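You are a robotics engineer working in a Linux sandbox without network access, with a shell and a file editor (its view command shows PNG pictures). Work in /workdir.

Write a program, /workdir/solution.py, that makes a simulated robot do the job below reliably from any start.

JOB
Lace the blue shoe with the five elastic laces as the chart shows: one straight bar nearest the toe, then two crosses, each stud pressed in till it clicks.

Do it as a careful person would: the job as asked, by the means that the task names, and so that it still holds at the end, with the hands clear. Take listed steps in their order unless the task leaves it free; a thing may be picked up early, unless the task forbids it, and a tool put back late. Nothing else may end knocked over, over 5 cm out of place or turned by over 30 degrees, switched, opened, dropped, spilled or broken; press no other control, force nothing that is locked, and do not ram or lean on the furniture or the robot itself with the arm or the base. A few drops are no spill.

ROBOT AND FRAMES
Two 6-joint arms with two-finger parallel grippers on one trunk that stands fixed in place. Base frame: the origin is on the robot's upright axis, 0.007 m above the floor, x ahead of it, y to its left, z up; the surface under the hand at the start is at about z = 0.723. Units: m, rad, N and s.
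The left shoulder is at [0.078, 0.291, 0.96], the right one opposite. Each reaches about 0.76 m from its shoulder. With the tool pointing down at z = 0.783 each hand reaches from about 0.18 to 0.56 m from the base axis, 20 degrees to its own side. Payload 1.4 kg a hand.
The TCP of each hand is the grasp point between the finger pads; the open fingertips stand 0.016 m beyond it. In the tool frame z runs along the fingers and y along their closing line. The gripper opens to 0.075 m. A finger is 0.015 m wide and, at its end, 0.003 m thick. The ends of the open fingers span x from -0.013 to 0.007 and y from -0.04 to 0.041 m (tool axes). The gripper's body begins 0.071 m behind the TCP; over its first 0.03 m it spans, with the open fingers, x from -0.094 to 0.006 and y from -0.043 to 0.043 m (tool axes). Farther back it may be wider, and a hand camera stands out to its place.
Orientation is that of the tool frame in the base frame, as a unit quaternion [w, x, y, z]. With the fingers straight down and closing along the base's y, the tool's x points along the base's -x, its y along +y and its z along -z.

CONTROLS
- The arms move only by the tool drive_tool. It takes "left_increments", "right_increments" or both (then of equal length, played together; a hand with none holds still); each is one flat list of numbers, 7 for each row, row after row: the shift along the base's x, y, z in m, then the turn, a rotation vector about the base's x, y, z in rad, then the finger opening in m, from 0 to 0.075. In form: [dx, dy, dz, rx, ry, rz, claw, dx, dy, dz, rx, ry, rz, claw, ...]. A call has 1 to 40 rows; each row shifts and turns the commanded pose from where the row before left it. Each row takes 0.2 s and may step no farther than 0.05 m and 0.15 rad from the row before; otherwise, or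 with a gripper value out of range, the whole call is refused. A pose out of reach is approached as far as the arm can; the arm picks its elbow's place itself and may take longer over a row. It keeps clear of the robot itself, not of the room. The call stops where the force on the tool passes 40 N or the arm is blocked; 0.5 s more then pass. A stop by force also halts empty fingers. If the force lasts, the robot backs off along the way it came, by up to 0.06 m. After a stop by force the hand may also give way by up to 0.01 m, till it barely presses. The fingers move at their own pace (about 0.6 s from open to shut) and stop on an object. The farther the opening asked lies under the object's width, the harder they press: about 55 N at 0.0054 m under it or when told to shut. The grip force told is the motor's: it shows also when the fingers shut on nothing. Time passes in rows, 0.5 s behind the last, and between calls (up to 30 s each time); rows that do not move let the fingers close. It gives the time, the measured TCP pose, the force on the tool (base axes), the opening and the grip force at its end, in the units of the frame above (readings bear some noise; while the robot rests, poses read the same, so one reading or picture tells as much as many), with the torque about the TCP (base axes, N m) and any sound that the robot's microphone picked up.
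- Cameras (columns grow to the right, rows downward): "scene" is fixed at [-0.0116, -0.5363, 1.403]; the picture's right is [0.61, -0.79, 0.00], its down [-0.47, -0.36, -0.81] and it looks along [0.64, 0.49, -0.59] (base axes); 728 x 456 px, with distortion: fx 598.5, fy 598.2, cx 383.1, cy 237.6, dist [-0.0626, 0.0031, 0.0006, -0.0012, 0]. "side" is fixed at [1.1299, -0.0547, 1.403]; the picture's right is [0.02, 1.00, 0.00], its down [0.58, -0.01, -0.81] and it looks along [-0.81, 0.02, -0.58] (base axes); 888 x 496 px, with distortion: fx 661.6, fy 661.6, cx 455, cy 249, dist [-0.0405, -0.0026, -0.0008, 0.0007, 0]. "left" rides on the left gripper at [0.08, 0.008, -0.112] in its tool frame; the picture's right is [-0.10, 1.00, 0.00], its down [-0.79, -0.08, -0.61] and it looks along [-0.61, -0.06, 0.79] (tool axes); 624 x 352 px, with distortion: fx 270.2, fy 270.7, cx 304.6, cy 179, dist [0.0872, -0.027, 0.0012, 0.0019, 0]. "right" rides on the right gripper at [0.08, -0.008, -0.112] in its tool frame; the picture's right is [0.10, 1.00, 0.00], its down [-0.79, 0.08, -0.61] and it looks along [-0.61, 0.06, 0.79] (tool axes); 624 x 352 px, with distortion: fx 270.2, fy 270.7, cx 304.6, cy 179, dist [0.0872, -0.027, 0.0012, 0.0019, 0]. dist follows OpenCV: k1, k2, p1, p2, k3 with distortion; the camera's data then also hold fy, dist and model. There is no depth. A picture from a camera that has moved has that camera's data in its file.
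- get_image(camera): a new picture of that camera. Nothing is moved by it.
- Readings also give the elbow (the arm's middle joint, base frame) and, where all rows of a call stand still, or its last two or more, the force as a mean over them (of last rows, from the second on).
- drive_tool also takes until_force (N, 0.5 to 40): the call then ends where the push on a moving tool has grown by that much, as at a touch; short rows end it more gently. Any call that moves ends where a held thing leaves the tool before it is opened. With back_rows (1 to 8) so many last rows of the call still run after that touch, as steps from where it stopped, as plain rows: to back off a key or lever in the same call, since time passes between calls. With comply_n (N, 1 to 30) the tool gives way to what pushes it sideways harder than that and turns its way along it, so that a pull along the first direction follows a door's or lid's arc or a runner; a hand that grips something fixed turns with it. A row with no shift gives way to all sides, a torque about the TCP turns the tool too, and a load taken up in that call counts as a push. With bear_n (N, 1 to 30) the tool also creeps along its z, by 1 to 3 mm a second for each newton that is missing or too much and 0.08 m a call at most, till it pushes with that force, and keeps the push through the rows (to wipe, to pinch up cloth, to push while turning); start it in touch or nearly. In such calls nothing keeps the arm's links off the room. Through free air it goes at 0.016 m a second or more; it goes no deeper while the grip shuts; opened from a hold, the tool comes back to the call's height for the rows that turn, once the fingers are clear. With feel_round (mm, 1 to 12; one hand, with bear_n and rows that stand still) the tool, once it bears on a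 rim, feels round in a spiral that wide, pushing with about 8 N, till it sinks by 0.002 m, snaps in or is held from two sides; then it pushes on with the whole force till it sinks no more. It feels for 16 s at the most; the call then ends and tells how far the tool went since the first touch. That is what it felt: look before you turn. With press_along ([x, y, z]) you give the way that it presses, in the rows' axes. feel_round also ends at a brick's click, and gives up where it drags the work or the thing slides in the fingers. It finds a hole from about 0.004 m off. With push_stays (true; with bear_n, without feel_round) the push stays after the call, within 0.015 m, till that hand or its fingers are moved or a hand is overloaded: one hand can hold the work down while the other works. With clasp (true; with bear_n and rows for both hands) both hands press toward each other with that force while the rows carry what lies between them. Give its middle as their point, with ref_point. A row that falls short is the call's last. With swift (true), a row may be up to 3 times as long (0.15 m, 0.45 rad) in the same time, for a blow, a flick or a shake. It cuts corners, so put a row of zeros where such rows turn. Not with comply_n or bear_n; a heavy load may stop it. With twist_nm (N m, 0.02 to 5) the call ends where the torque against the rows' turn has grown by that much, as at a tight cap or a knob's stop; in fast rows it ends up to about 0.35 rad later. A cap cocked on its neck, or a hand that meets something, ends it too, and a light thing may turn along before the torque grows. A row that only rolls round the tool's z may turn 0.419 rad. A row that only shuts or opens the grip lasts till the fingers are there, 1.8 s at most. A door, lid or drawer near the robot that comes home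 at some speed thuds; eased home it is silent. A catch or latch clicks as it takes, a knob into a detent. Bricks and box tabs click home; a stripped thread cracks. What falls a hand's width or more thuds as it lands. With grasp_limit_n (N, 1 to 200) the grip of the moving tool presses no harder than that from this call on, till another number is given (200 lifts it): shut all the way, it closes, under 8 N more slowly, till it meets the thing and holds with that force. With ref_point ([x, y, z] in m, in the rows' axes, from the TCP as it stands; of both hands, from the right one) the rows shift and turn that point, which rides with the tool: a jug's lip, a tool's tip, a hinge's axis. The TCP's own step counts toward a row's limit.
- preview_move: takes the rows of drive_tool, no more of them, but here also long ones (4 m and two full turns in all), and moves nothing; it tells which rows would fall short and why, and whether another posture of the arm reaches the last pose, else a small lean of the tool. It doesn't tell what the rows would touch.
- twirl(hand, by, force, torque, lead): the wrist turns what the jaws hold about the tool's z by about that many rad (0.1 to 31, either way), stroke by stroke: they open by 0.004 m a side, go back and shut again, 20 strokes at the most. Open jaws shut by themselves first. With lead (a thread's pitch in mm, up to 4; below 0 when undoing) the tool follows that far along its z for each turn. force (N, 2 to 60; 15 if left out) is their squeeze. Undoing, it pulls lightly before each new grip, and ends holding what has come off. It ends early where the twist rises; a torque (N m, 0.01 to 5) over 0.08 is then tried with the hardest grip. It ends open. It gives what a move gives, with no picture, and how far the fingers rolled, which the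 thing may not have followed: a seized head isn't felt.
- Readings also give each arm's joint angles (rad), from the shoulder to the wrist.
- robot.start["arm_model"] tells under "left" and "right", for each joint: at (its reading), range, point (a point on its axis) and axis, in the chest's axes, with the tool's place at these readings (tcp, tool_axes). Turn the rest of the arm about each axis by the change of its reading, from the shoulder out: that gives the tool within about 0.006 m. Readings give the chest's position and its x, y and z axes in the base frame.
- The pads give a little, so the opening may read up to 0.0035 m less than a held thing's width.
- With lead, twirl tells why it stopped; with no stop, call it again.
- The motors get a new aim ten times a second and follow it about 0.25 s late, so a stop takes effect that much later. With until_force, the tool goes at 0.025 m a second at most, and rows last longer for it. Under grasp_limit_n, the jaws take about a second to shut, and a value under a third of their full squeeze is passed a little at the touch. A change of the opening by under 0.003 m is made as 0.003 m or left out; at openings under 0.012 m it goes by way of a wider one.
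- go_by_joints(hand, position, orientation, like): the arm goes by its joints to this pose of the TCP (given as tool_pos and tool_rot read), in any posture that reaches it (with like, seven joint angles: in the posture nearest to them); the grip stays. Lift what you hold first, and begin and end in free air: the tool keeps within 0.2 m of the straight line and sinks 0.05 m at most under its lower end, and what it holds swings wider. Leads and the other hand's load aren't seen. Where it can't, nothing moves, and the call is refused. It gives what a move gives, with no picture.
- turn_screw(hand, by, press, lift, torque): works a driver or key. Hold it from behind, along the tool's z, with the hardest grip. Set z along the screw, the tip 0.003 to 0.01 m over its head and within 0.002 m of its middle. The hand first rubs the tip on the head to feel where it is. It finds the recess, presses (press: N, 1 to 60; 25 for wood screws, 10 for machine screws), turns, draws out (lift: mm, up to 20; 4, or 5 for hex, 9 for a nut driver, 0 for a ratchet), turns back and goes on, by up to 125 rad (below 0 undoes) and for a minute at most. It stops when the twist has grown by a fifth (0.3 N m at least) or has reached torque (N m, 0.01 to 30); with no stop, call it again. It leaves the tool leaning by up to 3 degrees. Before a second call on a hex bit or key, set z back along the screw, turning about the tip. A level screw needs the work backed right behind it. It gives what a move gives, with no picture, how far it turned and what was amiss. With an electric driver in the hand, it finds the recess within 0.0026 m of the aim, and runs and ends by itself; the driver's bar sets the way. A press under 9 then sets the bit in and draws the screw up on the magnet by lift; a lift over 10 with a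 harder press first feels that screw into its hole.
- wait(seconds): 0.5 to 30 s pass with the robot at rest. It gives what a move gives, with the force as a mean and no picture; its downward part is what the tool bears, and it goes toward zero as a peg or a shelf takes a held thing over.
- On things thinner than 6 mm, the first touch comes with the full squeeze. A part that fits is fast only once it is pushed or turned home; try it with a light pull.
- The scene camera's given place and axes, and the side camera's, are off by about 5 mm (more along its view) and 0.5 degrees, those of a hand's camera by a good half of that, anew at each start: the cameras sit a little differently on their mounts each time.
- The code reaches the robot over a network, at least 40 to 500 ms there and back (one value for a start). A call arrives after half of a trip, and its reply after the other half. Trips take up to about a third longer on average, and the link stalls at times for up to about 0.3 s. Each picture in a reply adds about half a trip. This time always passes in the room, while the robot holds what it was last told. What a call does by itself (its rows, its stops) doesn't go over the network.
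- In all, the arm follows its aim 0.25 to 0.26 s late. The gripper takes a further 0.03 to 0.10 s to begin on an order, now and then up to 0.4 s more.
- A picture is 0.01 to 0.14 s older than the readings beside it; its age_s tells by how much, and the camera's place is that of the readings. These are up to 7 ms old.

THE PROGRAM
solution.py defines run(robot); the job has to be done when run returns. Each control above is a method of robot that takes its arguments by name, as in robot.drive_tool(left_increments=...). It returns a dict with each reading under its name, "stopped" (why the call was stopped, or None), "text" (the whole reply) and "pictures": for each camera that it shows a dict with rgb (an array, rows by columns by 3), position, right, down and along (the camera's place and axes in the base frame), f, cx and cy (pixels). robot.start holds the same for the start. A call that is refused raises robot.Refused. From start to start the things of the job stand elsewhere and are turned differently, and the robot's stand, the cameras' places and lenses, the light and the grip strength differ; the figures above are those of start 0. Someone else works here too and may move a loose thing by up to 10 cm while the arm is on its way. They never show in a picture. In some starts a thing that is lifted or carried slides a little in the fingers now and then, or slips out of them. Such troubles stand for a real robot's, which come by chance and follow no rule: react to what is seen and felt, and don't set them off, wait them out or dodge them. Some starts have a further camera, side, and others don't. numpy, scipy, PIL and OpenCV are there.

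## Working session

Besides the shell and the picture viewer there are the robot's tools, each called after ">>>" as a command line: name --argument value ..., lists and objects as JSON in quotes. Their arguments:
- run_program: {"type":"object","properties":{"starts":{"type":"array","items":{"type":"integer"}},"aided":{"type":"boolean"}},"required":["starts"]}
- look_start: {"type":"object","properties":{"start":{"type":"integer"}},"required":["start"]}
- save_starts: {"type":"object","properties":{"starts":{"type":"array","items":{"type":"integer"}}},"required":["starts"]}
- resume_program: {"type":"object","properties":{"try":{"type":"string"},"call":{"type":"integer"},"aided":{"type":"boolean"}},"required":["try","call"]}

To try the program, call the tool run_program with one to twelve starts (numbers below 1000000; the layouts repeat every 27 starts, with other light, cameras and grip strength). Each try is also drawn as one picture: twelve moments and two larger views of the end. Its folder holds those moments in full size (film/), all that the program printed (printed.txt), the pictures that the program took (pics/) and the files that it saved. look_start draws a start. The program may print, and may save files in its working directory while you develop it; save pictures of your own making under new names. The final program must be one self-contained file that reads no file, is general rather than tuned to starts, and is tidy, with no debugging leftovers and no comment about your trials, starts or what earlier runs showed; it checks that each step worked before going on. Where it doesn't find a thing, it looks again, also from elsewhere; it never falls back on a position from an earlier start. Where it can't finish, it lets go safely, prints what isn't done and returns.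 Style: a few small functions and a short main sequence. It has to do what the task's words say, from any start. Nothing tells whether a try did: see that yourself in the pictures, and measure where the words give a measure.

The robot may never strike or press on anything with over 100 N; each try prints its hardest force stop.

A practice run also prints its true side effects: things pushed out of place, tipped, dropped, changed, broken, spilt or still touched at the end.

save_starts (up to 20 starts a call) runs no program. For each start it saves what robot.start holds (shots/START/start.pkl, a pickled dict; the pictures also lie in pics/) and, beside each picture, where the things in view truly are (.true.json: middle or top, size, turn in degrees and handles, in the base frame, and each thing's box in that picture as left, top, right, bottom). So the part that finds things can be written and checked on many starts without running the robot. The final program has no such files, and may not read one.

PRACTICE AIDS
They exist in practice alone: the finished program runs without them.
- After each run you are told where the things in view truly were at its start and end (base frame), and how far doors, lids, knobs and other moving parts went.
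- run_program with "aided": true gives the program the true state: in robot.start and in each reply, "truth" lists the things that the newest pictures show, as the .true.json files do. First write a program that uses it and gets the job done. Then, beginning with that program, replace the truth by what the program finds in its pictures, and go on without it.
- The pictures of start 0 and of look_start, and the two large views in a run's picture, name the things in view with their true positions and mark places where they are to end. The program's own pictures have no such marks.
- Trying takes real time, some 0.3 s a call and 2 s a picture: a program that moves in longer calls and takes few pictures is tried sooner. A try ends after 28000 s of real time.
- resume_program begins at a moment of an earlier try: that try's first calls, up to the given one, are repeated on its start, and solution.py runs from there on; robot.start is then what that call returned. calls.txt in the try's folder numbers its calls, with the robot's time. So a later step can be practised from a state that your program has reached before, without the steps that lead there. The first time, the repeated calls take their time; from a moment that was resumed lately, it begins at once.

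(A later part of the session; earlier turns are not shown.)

```bash
cd /workdir && ls && ls src dev && wc -l src/* && cat src/f_plan.py
```

```text
bak
dev
pics
runs
shots
solution.py
src
start0
v
dev:
X0.npy
X1.npz
X2.npz
att.py
b.sh
ba0.py
ba1.py
ba2.py
cost.npz
crops.py
e1.py
e2.py
e3.py
e4.py
ed.py
en.py
fing.py
ho.py
hooks.py
k1.py
k2.py
k3.py
kin.npz
kin.pkl
lib0.py
lib1.py
lib2.py
lint.py
lo.py
loose.py
ls.py
lv.py
mk.sh
mont.py
o.sh
off.py
pc.py
pick.py
pr.py
se.py
show.py
st.py
sum.py
surf.py
two.py
views.pkl
x0.py
x1.py
x2.py
x3.py
x4.py
x5.py
x6.py

src:
a_base.py
b_arm.py
c_shoe.py
d_stud.py
e_find.py
f_plan.py
g_survey.py
h_skills.py
i_main.py
  130 src/a_base.py
  341 src/b_arm.py
  128 src/c_shoe.py
  134 src/d_stud.py
   78 src/e_find.py
  269 src/f_plan.py
  186 src/g_survey.py
  279 src/h_skills.py
   65 src/i_main.py
 1610 total
# ---------------------------------------------------------------- planning moves

OPENING = 20 * MM


class Job:
    """What is known of the work."""

    def __init__(self, robot):
        self.robot = robot
        self.left, self.right = Arm(robot, "left"), Arm(robot, "right")
        self.shoe = self.holder = None
        self.stock = list(range(5))  # the laces in the holder
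        self.order = LACING.tolist()
        self.seated = []  # the eyelets with a stud in them
        self.astray = None  # where a lace between holder and shoe was last known to be
        self.laid = False  # whether that lace has been laid across the shoe
        self.regrips = 0  # how often the present stud has been given up for a new grip
        self.stuck = False  # whether its peg has been set into the eyelet; drawing it out would lift the shoe
        self.missed = []  # how the hand was turned where it failed to take it

    @property
    def to_do(self):
        return [e for e in self.order if e not in self.seated]

    @property
    def hole(self):
        return self.shoe @ EYELETS[self.to_do[0]]

    @property
    def tethered(self):
        """Whether the present lace has one stud in the shoe already."""
        return PARTNERS[self.to_do[0]] in self.seated

    def other(self, arm):
        return self.left if arm is self.right else self.right

    def ground(self, points, throat=THROAT):
        """Distance of points from the table, the shoe and the holder."""
        x, y, z = np.moveaxis(self.holder.inverse()(points), -1, 0)
        holder = np.maximum.reduce([abs(x) - 0.055, abs(y) - 0.11, z + 0.006])
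        return np.minimum.reduce([shoe_distance(self.shoe.inverse()(points), throat), holder, z + TABLE_BELOW_HOLDER])

    def studs(self):
        """The poses of the studs in the shoe and in the holder."""
        seated = self.shoe @ SEATED_STUDS[self.seated]
        stock = self.holder @ HOLDER_STUDS[self.stock + [k + 5 for k in self.stock]]
        return Pose(np.r_[seated.p, stock.p], np.r_[seated.R, stock.R])

    def from_studs(self, points):
        """Distance of points from the heads of those studs."""
        local = self.studs().inverse()(points.reshape(-1, 3))
        apart = np.maximum(norm(local[..., :2]) - HEAD_RADIUS, abs(local[..., 2]) - HEAD_HALF)
        return apart.min(0, initial=1).reshape(points.shape[:-1])

    def clearance(self, points):
        return np.minimum(self.ground(points), self.from_studs(points))

    def in_hole(self, stud):
        """Whether a stud stands so squarely in the next eyelet that it may be stuck there."""
        stud = self.hole.inverse() @ stud
        return stud.z[2] > 0.88 and norm(stud(0.8 * PEG_TIP)[:2]) < 3.5 * MM and stud(PEG_TIP)[2] > -2 * MM

    def tugs(self, studs):
        """Whether the present lace would pull at the shoe with its free stud in any of these poses."""
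        anchor = self.shoe(SEATED_STUDS.p[PARTNERS[self.to_do[0]]])
        return self.tethered and norm(studs.p - anchor).max() > LACE_LENGTH + 3 * MM

    def in_sight(self, view, place):
        return self.clearance(place + np.outer(np.arange(0.008, 0.06, 0.002), unit(view.pose.p - place))).min() > -MM


def strain(job, arm, tools, opening, sunk=0, other=None):
    """How awkward tool poses are: near 0 when well in reach and clear of everything, over 1 when not.

    `sunk` is how far the ground is known to lie under its model here, `other` where the other hand will be.
    """
    spare = arm.solve(tools)[1]
    tools, shape = tools[spare > 0], hand_points(opening)
    points, from_tips = tools(shape), norm(shape - FINGERTIP)
    other_hand = cKDTree((other or job.other(arm).pose)(hand_points(job.other(arm).width)))
    heads = tools.inverse()(job.studs()(HEAD_POINTS).reshape(-1, 3))
    gaps = [(job.ground(points) + sunk - 0.06 * from_tips).min(-1),
            np.c_[finger_distance(heads, opening), job.from_studs(points[:, shape[:, 2] > 0.01])].min(-1),
            (other_hand.query(points, distance_upper_bound=0.1)[0] - 0.02 - 0.15 * from_tips).min(-1) / 6]
    cost = np.full(len(spare), np.inf)
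    cost[spare > 0] = np.exp(-np.array(gaps) / (1.2 * MM)).sum(0)
    return cost + np.exp(-abs(spare) / 0.1) + 4 * np.exp(-abs(spare) / 0.025)


def best_of(costs, what):
    note("   best", what, np.min(costs))
    if np.min(costs) > 6:
        raise Trouble(f"there is no room {what}")
    return np.argmin(costs)


def travel(job, arm, goal, step=0.035, sunk=0):
    """Take the fingertips to the goal, straight or in as low an arc as keeps the hand clear."""
    q, spare = arm.solve(goal)
    if spare < 0:
        raise Trouble(f"the {arm.side} hand cannot reach there")
    start, shift = arm.pose(FINGERTIP), goal(FINGERTIP) - arm.pose(FINGERTIP)
    paths, costs = [], []
    for arc in (0, 0.006, 0.015, 0.03, 0.06, 0.1):
        count = int(1.5 * max((norm(shift) + arc) / step, norm(q - arm.q) / 0.16)) + 2
        t = np.sin(np.linspace(0, np.pi / 2, count + 1)[1:, None]) ** 2
        R = arm.true_pose(arm.q + (q - arm.q) * t).R
        path = arm.solve(pointing(start + shift * t + UP * arc * np.sin(np.pi * t) ** 0.7, R))[0]
        paths.append(np.vstack([path[:-1].clip(arm.low + 0.04, arm.high - 0.04), q]))
        tools = arm.true_pose(paths[-1][:-1])
        costs.append(strain(job, arm, tools, max(arm.width, arm.claw), sunk).max() + 8 * arc)
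        if arm.held is not None:
            studs = tools @ arm.held
            costs[-1] += 0.2 * (job.clearance(studs(STUD_POINTS)).min() + sunk < MM) + 150 * arc * job.tugs(studs)
    arm.follow(paths[best_of(np.array(costs) / 3, f"for the {arm.side} hand to get there")])


def peek(job, arm, target, way, gap, roll=0):
    """A picture of a target `gap` beyond the fingertips, looking as nearly along `way` as the arm can.

    The camera keeps to the side of the arm's base, turned by `roll`.
    """
    side = turn(UP * roll) @ unit((arm.base - target) * [1, 1, 0]) - UP
    ways = sphere(1500)
    ways = np.repeat(ways[np.argsort(-ways @ way)[:250]], 5, 0)
    rolls = np.tile([-1, -0.5, 0, 0.5, 1], 250)
    R = axes(ways, side) @ turn(UP * rolls[:, None]) @ axes(SIGHT, AHEAD).T
    tools = pointing(target - gap * ways, R)
    level = job.ground(target[None], -1)
    rise = np.min([(job.ground(target - far * ways, -1) - level) / far for far in (0.02, 0.06)], 0)
    cost = 10 * (1 - ways @ unit(way)) + 0.2 * rolls ** 2 + 10 * np.maximum(0.3 - rise, 0)
    travel(job, arm, tools[best_of(cost + strain(job, arm, tools, arm.claw, -8 * MM), "to look")])
    return arm.look()


def all_grasps():
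    """Ways to hold a stud, as its pose in the tool frame; the fingertips keep off its cord and its underside."""
    spin, tilt, shallow, ahead = grid(np.arange(0, 360, 15) * DEG, np.r_[-90:95:5, 110:270:20] * DEG, [0, 1], [0, 1]).T
    R, slant = turn(-LEFT * tilt[:, None]) @ turn(UP * spin[:, None]), abs(np.sin(tilt))
    over_cord = abs(np.sin(spin)) > 0.55
    depth = np.where(over_cord, 0.3 - 1.5 * slant ** 2, 2 - 3.2 * slant) - shallow * (1.3 + 2 * slant)
    shift = np.outer(1 - 3 * slant ** 4, UP) + np.outer(2.5 * ahead, AHEAD) - depth[:, None] * R[..., 2]
    return Pose(FINGERTIP + MM * shift, R)


GRASPS = all_grasps()
PLAIN_GRASP = Pose(FINGERTIP, axes(UP, LEFT))
# A dangling stud is met from a little below, so that the upper finger does not push its cord away.
FROM_BELOW = Pose(MM * np.array([-2, 0, -1]), turn(-0.1 * LEFT))
SQUARE = np.r_[[np.zeros(3)], circle(6 * DEG, 4)]
ASKEW = np.vstack([circle(lean * DEG, 8) for lean in (20, 32, 45, 58)])


def flimsiness(grasp):
    """How much of a stud's head the fingers leave uncovered: 0 for a full grip, about 1 for a shallow one."""
    out = (grasp.p - FINGERTIP) / MM
    return np.maximum(dot(out, grasp.z) - 0.7, 0) / 1.5 + np.maximum(out[..., 0] - 1, 0) / 1.5


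def best_seat(job, grasp, leans):
    """The handiest of these leans for a held stud with its peg in the next eyelet: its cost and the stud's pose."""
    spins = np.repeat(np.arange(-60, 61, 15) * DEG, len(leans))
    leans = np.tile(leans, (9, 1))
    tips = Pose(UP * MM * (5.7 - 7 * norm(leans))[:, None], turn(leans) @ turn(UP * spins[:, None]))
    studs = job.hole @ tips @ Pose(-PEG_TIP)
    costs = (strain(job, job.right, studs @ grasp.inverse(), 15 * MM, 2 * MM) + spins ** 2
             + 0.8 * norm(leans) + 2 * np.maximum(norm(leans) - 0.56, 0)
             + np.exp(-job.from_studs(studs(HEAD_POINTS)).min(1) / MM - 1))
    return costs.min(), studs[costs.argmin()]


def plan_seat(job, grasp):
    """How to bring a held stud into the next eyelet: the cost, its pose, and whether it can be pressed home so.

    If not, it is only stood askew in the eyelet, to be gripped anew.
    """
    cost, stud = best_seat(job, grasp, SQUARE)
    cost += grasp.z[0] ** 2 + 8 * (1 - grasp.z[2]) ** 2 + 0.15 * flimsiness(grasp)
    bother = 0.8 + 0.4 * job.regrips
    if job.laid and cost > bother:
        detour, askew = best_seat(job, grasp, ASKEW)
        if min(bother, 2.5) + detour < cost:
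            return min(bother, 2.5) + detour, askew, False
    return cost, stud, True


def meeting_places(job):
    """Poses in which a stud may dangle for the right hand to take it, the handiest first."""
    return Pose([0.47, 0.24, job.holder.p[2] + 0.155], axes(grid([0.15, 0.7, 1.6], [1], [0.1]), UP))


def plan_meeting(job, held, grasp):
    """How to hold a lace out for the right hand's grasp: the cost, the dangling stud's pose and the left hand's."""
    dangling = meeting_places(job)
    bends = np.vstack([circle(bend, 24) for bend in (0.1, 0.6, 1.1, 1.5)])
    lifts = UP * (LACE_LENGTH - 0.004 * norm(bends)[:, None] ** 2) - 0.01 * np.cross(UP, bends)
    tools = Pose(dangling.p[:, None] + lifts, turn(bends) @ axes(dangling.z * [1, 1, 0], -UP)[:, None]) @ held.inverse()
    costs = np.array([strain(job, job.left, tools[k], 0.03, other=taking) + 0.5 * (1 + tools.z[k] @ taking.z)
                      + strain(job, job.right, taking + np.outer([0, -0.05], taking.z), OPENING, other=Pose()).sum()
                      + 0.5 * abs(bends @ dangling.z[k]) + 0.8 * (k > 0)
                      for k, taking in enumerate(dangling @ (grasp @ FROM_BELOW).inverse())])
    k, bend = np.unravel_index(costs.argmin(), costs.shape)
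    return costs.min(), dangling[k], tools[k, bend]


def plan_lay(job, grasp):
    """Where to lower a lace that hangs from this grasp, beyond the far row of eyelets: the cost and the tool's pose."""
    x, y, _ = EYELETS.p[job.to_do[0]]
    across, heelward = -np.sign(y) * job.shoe.y, min(0.022, 0.074 - x)
    place = job.hole(-0.019 * UP) + 0.052 * across + 0.03 * UP + heelward * (job.shoe.x + 0.5 * UP)
    leans, spins = grid(np.linspace(0.2, 1, 5), np.linspace(-1.2, 1.2, 7)).T[..., None]
    cords = turn(UP * spins) @ (across + (0.3 + 22 * heelward) * job.shoe.x)
    tools = Pose(place, axes(leans * job.shoe.x - UP, cords)) @ grasp.inverse()
    costs = sum(strain(job, job.right, tools + high * UP, 10 * MM) for high in (0, 0.05))
    costs += np.ravel(leans / 2 + abs(spins))
    return costs.min(), tools[costs.argmin()]


def onward_cost(job, arm, grasp):
    """How awkward it is to go on with a stud in this grasp; at worst it has to be put down again."""
    if arm is job.left:
        return min(plan_meeting(job, grasp, PLAIN_GRASP)[0] / 2, 4)
    return min(plan_seat(job, grasp)[0] + (0 if job.laid else plan_lay(job, grasp)[0] / 2), 4)


def plan_reach(job, arm, stud, tool, sunk=0):
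    """How best to bring the open fingers round a stud: the cost, the tool's last pose, and the way back from there."""
    swing, lean, aside = grid(np.arange(-60, 61, 20) * DEG, [-0.2, 0, 0.2], [-2 * MM, 0, 2 * MM]).T
    ends, ways = tool + np.outer(aside, tool.y), unit(np.c_[np.sin(swing), lean, -np.cos(swing)]) @ tool.R.T
    costs = []
    for far in (0, 4, 8, 13, 20, 35):
        tools = ends + far * MM * ways
        room = finger_distance(tools.inverse()(stud(HEAD_POINTS)), arm.claw).min(-1)
        costs.append(strain(job, arm, tools, arm.claw, sunk) + np.exp(-room / (1.2 * MM)))
    costs = np.max(costs, 0) + 0.02 * swing ** 2 + 0.1 * abs(lean)
    return costs.min(), ends[costs.argmin()], ways[costs.argmin()]


def choose_grasp(job, arm, costs, further=lambda k: 0):
    """The grasp that is best for both taking a stud and going on with it; `further` costs are slow to work out."""
    totals = np.full(len(costs), np.inf)
    costs = costs + 0.25 * flimsiness(GRASPS)
    for k in np.argsort(costs):
        if costs[k] < min(totals.min(), 11):
            totals[k] = costs[k] + onward_cost(job, arm, GRASPS[k])
            if totals[k] == totals.min():
                totals[k] += max(further(k), 0)
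    return GRASPS[best_of(0.4 * totals, "to take hold of the stud")]


def plan_pickup(job, arm, stud, sunk):
    """The best grasp for a loose stud; the fingers must not shut on a stud beside it as well."""
    tools = stud @ GRASPS.inverse()
    least = strain(job, arm, tools, arm.claw - 4 * MM, sunk)
    pinch = finger_distance(tools.inverse()(job.studs()(HEAD_POINTS).reshape(-1, 3)), 10 * MM).min(-1)
    missed = sum(np.exp(-(norm(rotvec(tools.R @ R.T)) / 0.35) ** 2) for R in job.missed)
    costs = least + 3 * np.exp(-pinch / (1.2 * MM)) + missed
    return choose_grasp(job, arm, costs, lambda k: plan_reach(job, arm, stud, tools[k], sunk)[0] - least[k])


def way_back(job, arm):
    """The clearest direction between the finger pads in which the hand can leave its place."""
    tool, angles = arm.pose, np.arange(-60, 61, 15) * DEG
    ways = turn(tool.y * angles[:, None]) @ -tool.z
    costs = sum(strain(job, arm, tool + far * ways, max(arm.claw, arm.width)) for far in (0.005, 0.015, 0.035))
    return ways[np.argmin(costs + 0.02 * angles ** 2)]
```

```bash
cd /workdir && cat src/h_skills.py src/i_main.py
```

```text
# ---------------------------------------------------------------- taking studs

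def check_held(arm, view=None):
    """Make sure that the stud is between the fingers, and measure how it sits there."""
    if not arm.holding:
        raise Trouble(f"the {arm.side} hand holds no stud")
    view = (view or arm.look()).at(arm.mount)
    across = np.cross(LEFT, SIGHT)
    slides = np.arange(-6, 6, 0.2) * MM
    tries = Pose(arm.held.p * [1, 0, 1] + slides[:, None] * across, axes(arm.held.z * [1, 0, 1], arm.held.x))
    scores = stud_score(tries, [Patch(view, arm.held.p, 0.022)],
                        lambda points: (abs(points[..., 1]) < 4.2 * MM) * (np.arange(54) < 48))
    seen = tries[np.argmax(scores - (slides / 0.015) ** 2)]
    note_draw(view, seen)
    note("held", seen.p * 1e3, seen.z, scores.max(), "moved", (seen.p - arm.held.p) @ across * 1e3)
    note_held(arm, seen)
    arm.held = seen


def close_on(job, arm, stud, grasp, sunk=0):
    """Bring the open fingers round a stud, correct the aim by looking on the way, and grip it."""
    _, tool, back = plan_reach(job, arm, stud, stud @ grasp.inverse(), sunk)
    around = stud.inverse() @ tool
    note("grasp", grasp.p * 1e3, grasp.z, grasp.x, "reach", _, around.inverse().p[1] * 1e3, back @ tool.R)
    travel(job, arm, tool + 0.035 * back, sunk=sunk)
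    for far, within in ((0.013, 3 * MM), (0.005, 1.8 * MM)):
        arm.settle(stud @ around + far * back, within)
        stud = refind(arm.look(), stud)
    arm.settle(stud @ around, 0.9 * MM)
    arm.held = arm.pose.inverse() @ stud
    arm.grip()
    check_held(arm)


def lift(job, arm):
    """Draw a lace straight up till it hangs free, and bring it nearer; the hand leans only as its reach demands."""
    out, leans = unit((arm.pose.p - arm.base) * [1, 1, 0]), np.linspace(-0.5, 0.5, 21)
    for shift in (0.015 * UP, 0.06 * UP, 0.05 * UP + 0.4 * (0.38 - arm.pose.p[0]) * AHEAD):
        tools = pointing(arm.pose(FINGERTIP) + shift, turn(np.outer(leans, np.cross(UP, out))) @ arm.pose.R)
        arm.move(tools[np.argmin(strain(job, arm, tools, arm.width, 3 * MM) + 3 * abs(leans))], norm(shift) / 4)


def let_go(job, arm):
    if arm.held is not None and job.astray is not None:
        job.astray = arm.pose(FINGERTIP)
    arm.release(max(arm.claw, min(arm.width + 5 * MM, 15 * MM)))
    arm.move(arm.pose + 0.025 * way_back(job, arm), 0.006)


def put_down(job, arm):
    """Lay the held lace on the bare table, drawing it out straight on the way down."""
    place = np.array([0.38, 0, job.holder.p[2] - 0.006])
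    out = unit(place - arm.base)
    tool = pointing(place, axes(out - 0.6 * UP, -out))
    travel(job, arm, tool + (0.07 * UP + 0.04 * AHEAD))
    arm.move(tool, 0.008)
    let_go(job, arm)


def take_from_holder(job):
    """Lift the handiest lace out of the holder by one of its studs, with the left hand if it reaches."""
    laces = check_holder(job)
    studs = job.holder @ HOLDER_STUDS[laces]
    tools = studs[:, None] @ GRASPS.inverse()
    costs = np.array([[strain(job, arm, tools[k], OPENING, MM) + extra + norm(studs.p[k] - arm.base)
                       for k in range(len(laces))] for arm, extra in ((job.left, 0), (job.right, 2))])
    costs += 3 * norm(tools.z - unit(0.7 * job.holder.x - UP)) ** 2
    side, k, _ = np.unravel_index(best_of(costs, "at the holder"), costs.shape)
    arm = (job.left, job.right)[side]
    park(job, job.other(arm))
    arm.claw = OPENING
    close_on(job, arm, studs[k], choose_grasp(job, arm, costs[side, k] - costs.min()), MM)
    job.stock.remove(laces[k])
    job.astray, job.laid = studs.p[k], False
    lift(job, arm)


def find_dangling(job, arm, dangling, tool):
    """The pose of the dangling stud, from two views between which no joint moves but the last."""
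    rolls = np.outer(np.linspace(-0.8, 0.8, 17), np.eye(6)[5])
    tools = arm.true_pose(arm.solve(tool + -0.04 * tool.z)[0] + rolls)
    costs = strain(job, arm, tools, arm.claw) + rolls[:, 5] ** 2
    travel(job, arm, tools[best_of(costs[:9] + costs[8:], "to look")])
    views = [arm.look()]
    arm.follow(arm.q + rolls[9:])
    views.append(arm.look())
    near = spots(views, dangling.p + grid(*[np.arange(-0.036, 0.036, 0.0015)] * 3))
    if not near:
        raise Trouble("the dangling stud cannot be made out")
    studs = [fit_stud([view], Pose(near[0], dangling.R), 2 * MM, [0.07, 0.04, 0.03])[0] for view in views]
    places = np.array([stud.p for stud in studs])
    note_draw(views[0], studs[0])
    note_draw(views[1], studs[1])
    note("dangling", (places - dangling.p).ravel() * 1e3, studs[0].z, studs[1].z)
    return Pose(meeting(places, unit(places - [view.pose.p for view in views])), axes(studs[0].z + studs[1].z, UP))


def hand_over(job):
    """Hold a lace out by one stud with the left hand, and let the right hand take the stud that dangles."""
    left, right = job.left, job.right
    tools = meeting_places(job)[0] @ (GRASPS @ FROM_BELOW).inverse()
    oddness = 2 - GRASPS.z[:, 2] - abs(GRASPS.x[:, 1])
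    grasp = choose_grasp(job, right, strain(job, right, tools, OPENING, other=Pose()) + oddness)
    cost, dangling, giving = plan_meeting(job, left.held, grasp)
    note("meeting", cost, dangling.z)
    if cost > 7:
        return put_down(job, left)
    tool = dangling @ (grasp @ FROM_BELOW).inverse()
    travel(job, left, giving)
    check_held(left)
    right.claw = OPENING + 5 * MM
    stud = find_dangling(job, right, dangling, tool)
    note("dangling", (stud.p - dangling.p) * 1e3)
    note_truth(stud.p, 0.08)
    tools = stud @ (GRASPS @ FROM_BELOW).inverse()
    costs = strain(job, right, tools, OPENING) + 0.2 * norm(rotvec(tools.R @ tool.R.T)) ** 2 + oddness
    close_on(job, right, stud, choose_grasp(job, right, costs) @ FROM_BELOW)
    right.held += 1.5 * MM * SIGHT  # the upper finger pushes the stud out by its cord, partly unseen
    left.release(0.03)
    park(job, left)


def take_loose(job, arm, stud):
    """Grip a stud where it lies and ease it clear; one that may be stuck in the eyelet stays there."""
    sunk, arm.claw = np.clip(-job.ground(stud(STUD_POINTS)).min(), -2 * MM, 3 * MM), OPENING
    grasp = plan_pickup(job, arm, stud, sunk)
    job.missed.append(stud.R @ grasp.R.T)
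    close_on(job, arm, stud, grasp, sunk)
    job.missed, job.stuck = [], job.in_hole(stud)
    if not job.stuck:
        ways = 0.01 * sphere(200)
        arm.move(arm.pose + ways[np.argmax(job.clearance(stud.p + ways) + 0.5 * ways @ (UP - 0.5 * stud.z))], 0.005)


def take_from_shoe(job):
    """Pick up the free stud of the lace whose other stud is in the shoe."""
    anchor = EYELETS.p[PARTNERS[job.to_do[0]]]
    likely = job.shoe(anchor * [[1, -1.5, 1], [1, 0, 1], [1, 2, 0]])
    take_loose(job, job.right, find_loose(job, job.right, likely, resting_places(job, job.shoe(anchor), 0.072)))


def take_astray(job):
    """Pick up a lace that is neither in the holder nor fast in the shoe, if possible by a stud at the next eyelet."""
    arm, place = job.right, job.hole(-0.7 * PEG_TIP)
    try:
        stud = find_loose(job, arm, [place, place] if job.laid else [], resting_places(job, place, 0.015))
    except Trouble:
        arm, place = find_dropped(job)
        stud = find_loose(job, arm, [place, place], resting_places(job, place, 0.03))
    job.laid = job.in_hole(stud)
    take_loose(job, arm, stud)
    if not job.laid:
        lift(job, arm)


# ---------------------------------------------------------------- pressing studs in

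def pressing(arm, tools, forces):
    """Joint commands that make the held stud's tip push with these forces in these tool poses."""
    q = arm.solve(tools)[0]
    loads = np.c_[forces, np.cross(tools.R @ arm.held(PEG_TIP), forces)]
    return q + loads @ arm.jacobian(q[0] + arm.offset) / STIFFNESS


def press_in(job):
    """Press the held stud home from where it stands, harder and rocking it till it clicks or begins to topple.

    The push is aimed at the sole, so that it cannot tip the shoe.
    """
    arm = job.right
    stud = arm.pose @ arm.held
    local = job.shoe.inverse() @ stud
    on_sole = local.p - local.z * (local.p[2] + SOLE_BELOW_SHOE) / local.z[2]
    way = unit(job.shoe(on_sole.clip([-1, -0.024, -1], [1, 0.024, 1])) - stud.p)
    stages = np.array([(0, 6), (0, 16), (0, 24), (0, 31), (0, 37), (0.12, 36), (-0.12, 36), (0.22, 36), (-0.22, 36)])
    with suppress(Trouble):
        for before, stage in zip(stages, stages[1:]):
            leans, forces = np.linspace(before, stage, 8).T[..., None]
            tools = Pose(stud(PEG_TIP), turn(leans * arm.pose.y) @ stud.R) @ Pose(-PEG_TIP) @ arm.held.inverse()
            arm.drive(pressing(arm, tools, forces * way))
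            gone = (stud.inverse() @ arm.pose @ arm.held)(PEG_TIP) - PEG_TIP
            note("pressed", stage, gone * 1e3)
            note_peg(job)
            if arm.clicked or norm(gone[:2]) > (2 + 0.1 * stage[1]) * MM or gone[2] > 12 * MM:
                break
        arm.drive(np.linspace(arm.command, arm.q, 6)[1:])


def lay_across(job):
    """Lower a lace beyond the far row of eyelets; drawn across from there, its free stud tips up onto its peg."""
    cost, tool = plan_lay(job, job.right.held)
    best_of([cost], "to lay the lace on the shoe")
    travel(job, job.right, tool + 0.05 * UP)
    job.laid = True
    job.right.move(tool, 0.012)


def lay_anew(job):
    """Bring a stud that is badly held to just beyond its eyelet, as nearly upright as the hand allows."""
    arm, turns = job.right, np.vstack([angle * sphere(150) for angle in np.arange(0.4, 3, 0.4)])
    studs = Pose(MM * np.array([-8, 0, -10]), turn(turns))
    tools = job.hole @ studs @ arm.held.inverse()
    costs = strain(job, arm, tools, 15 * MM) + 0.5 * (2 - studs.z @ UP - studs.x @ AHEAD)
    travel(job, arm, tools[best_of(costs, "to lay the stud down")], 0.008)


def hover(job, stud):
    """Hold the stud short of this pose, where it leaves its eyelet in sight."""
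    tool = stud @ job.right.held.inverse() + -0.015 * stud.z
    aside = tool.R @ np.cross(SIGHT, LEFT)
    travel(job, job.right, tool + np.clip(0.0135 + 0.02 * stud.z @ aside, 0, 0.013) * aside, 0.008, 2 * MM)


def aim(job, stud):
    """Look at the held stud and the eyelets; gives the tool pose that has the peg's tip at the mouth of the next."""
    arm = job.right
    view = arm.look()
    check_held(arm, view)
    found = find_eyelets(view, job.shoe, job.to_do, 10)
    shoe = realign(view, job.shoe, EYELETS.p, found, [2 * MM, 2 * MM, MM, 0.005])
    note("aim", job.to_do[0], sorted(found), (shoe.p - job.shoe.p) * 1e3, "cost", *np.insert(np.array(plan_seat(job, arm.held)[::2], object), 1, "home"), "turn", rotvec(job.hole.R.T @ stud.R) / DEG, "stuck" * int(job.stuck))
    note_peg(job)
    return Pose(shoe(EYELETS.p[job.to_do[0]]), stud.R) @ Pose(-PEG_TIP) @ arm.held.inverse()


def enter(job, tool):
    """Set the peg into the eyelet; where it slides off the rim instead, raise it and try again."""
    arm, hole = job.right, job.hole
    for _ in range(3):
        arm.settle(tool + -0.004 * hole.z, 1.2 * MM)
        arm.move(tool + 0.006 * hole.z, 0.002, free=False)
        gone = ((arm.pose @ arm.held)(PEG_TIP) - (tool @ arm.held)(PEG_TIP)) @ hole.R
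        note("entered", gone * 1e3)
        note_peg(job)
        job.stuck = arm.clicked or norm(gone[:2]) < 3.4 * MM
        if job.stuck:
            return
        arm.move(arm.pose + -(gone[2] + 0.006) * hole.z, 0.003)
    raise Trouble("the peg keeps missing its eyelet")


def insert(job):
    """Bring the held stud into the next eyelet, and press it home if the grip allows."""
    arm = job.right
    cost, stud, home = plan_seat(job, arm.held)
    if cost > 5:
        if job.laid and not job.stuck:
            lay_anew(job)
        raise Trouble("the stud cannot be brought to its eyelet in this grip")
    if not job.laid:
        lay_across(job)
    if job.stuck:
        arm.move(aim(job, stud) + 0.006 * job.hole.z, 0.002, free=False)
        note("entered", np.zeros(3))
    else:
        hover(job, stud)
        enter(job, aim(job, stud))
    if home:
        press_in(job)


def seat(job):
    """Press the stud in the right hand into the next eyelet; if it will not go in, give it up for a new grip."""
    arm, job.regrips = job.right, job.regrips + 1
    try:
        insert(job)
    except Trouble as trouble:
        print(f"Taking a new grip: {trouble}.")
        note_trouble(job)
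        if arm.holding and not job.laid:
            return put_down(job, arm)
    if arm.clicked and job.stuck:
        job.seated, job.astray, job.regrips = job.seated + job.to_do[:1], None, 0
    note_truth(arm.pose(FINGERTIP), 0.012)
    job.stuck = arm.clicked = False
    let_go(job, arm)
    check_shoe(job)


# ---------------------------------------------------------------- the job

def advance(job):
    """Take the next step that brings a stud into the next eyelet."""
    if job.right.holding:
        seat(job)
    elif job.left.holding:
        hand_over(job)
    elif job.tethered:
        take_from_shoe(job)
    elif job.astray is not None:
        take_astray(job)
    else:
        take_from_holder(job)


def withdraw(job):
    """Take the empty hands out of the way."""
    for arm in (job.left, job.right):
        arm.read(job.robot.wait(seconds=0.5))
        if not arm.holding:
            for step in (let_go, park):
                with suppress(Trouble, job.robot.Refused):
                    step(job, arm)


def give_up(job, trouble):
    print(f"Not done: {len(job.to_do)} of the 10 studs are not in the shoe, because {trouble}.")
    for arm in (job.left, job.right):
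        with suppress(Trouble, job.robot.Refused):
            if arm.holding:
                (let_go if job.tethered else put_down)(job, arm)


def lace(job):
    """Fill the eyelets one by one; each lace begins on the side that is farther from the right arm."""
    if job.shoe.inverse()(job.right.base)[1] < 0:
        job.order = ((LACING + 5) % 10).tolist()
    for _ in range(90):
        note_state(job)
        try:
            advance(job)
        except (Trouble, job.robot.Refused) as trouble:
            print(f"Trying again: {trouble}.")
            note_trouble(job)
            withdraw(job)
        if not job.to_do:
            return
    raise Trouble("too many steps went wrong")


def run(robot):
    job = Job(robot)
    note_resume(job)
    try:
        find_work(job)
        survey_holder(job)
        survey_shoe(job)
        lace(job)
        print("All ten studs have clicked home.")
    except (Trouble, robot.Refused) as trouble:
        give_up(job, trouble)
    withdraw(job)
```

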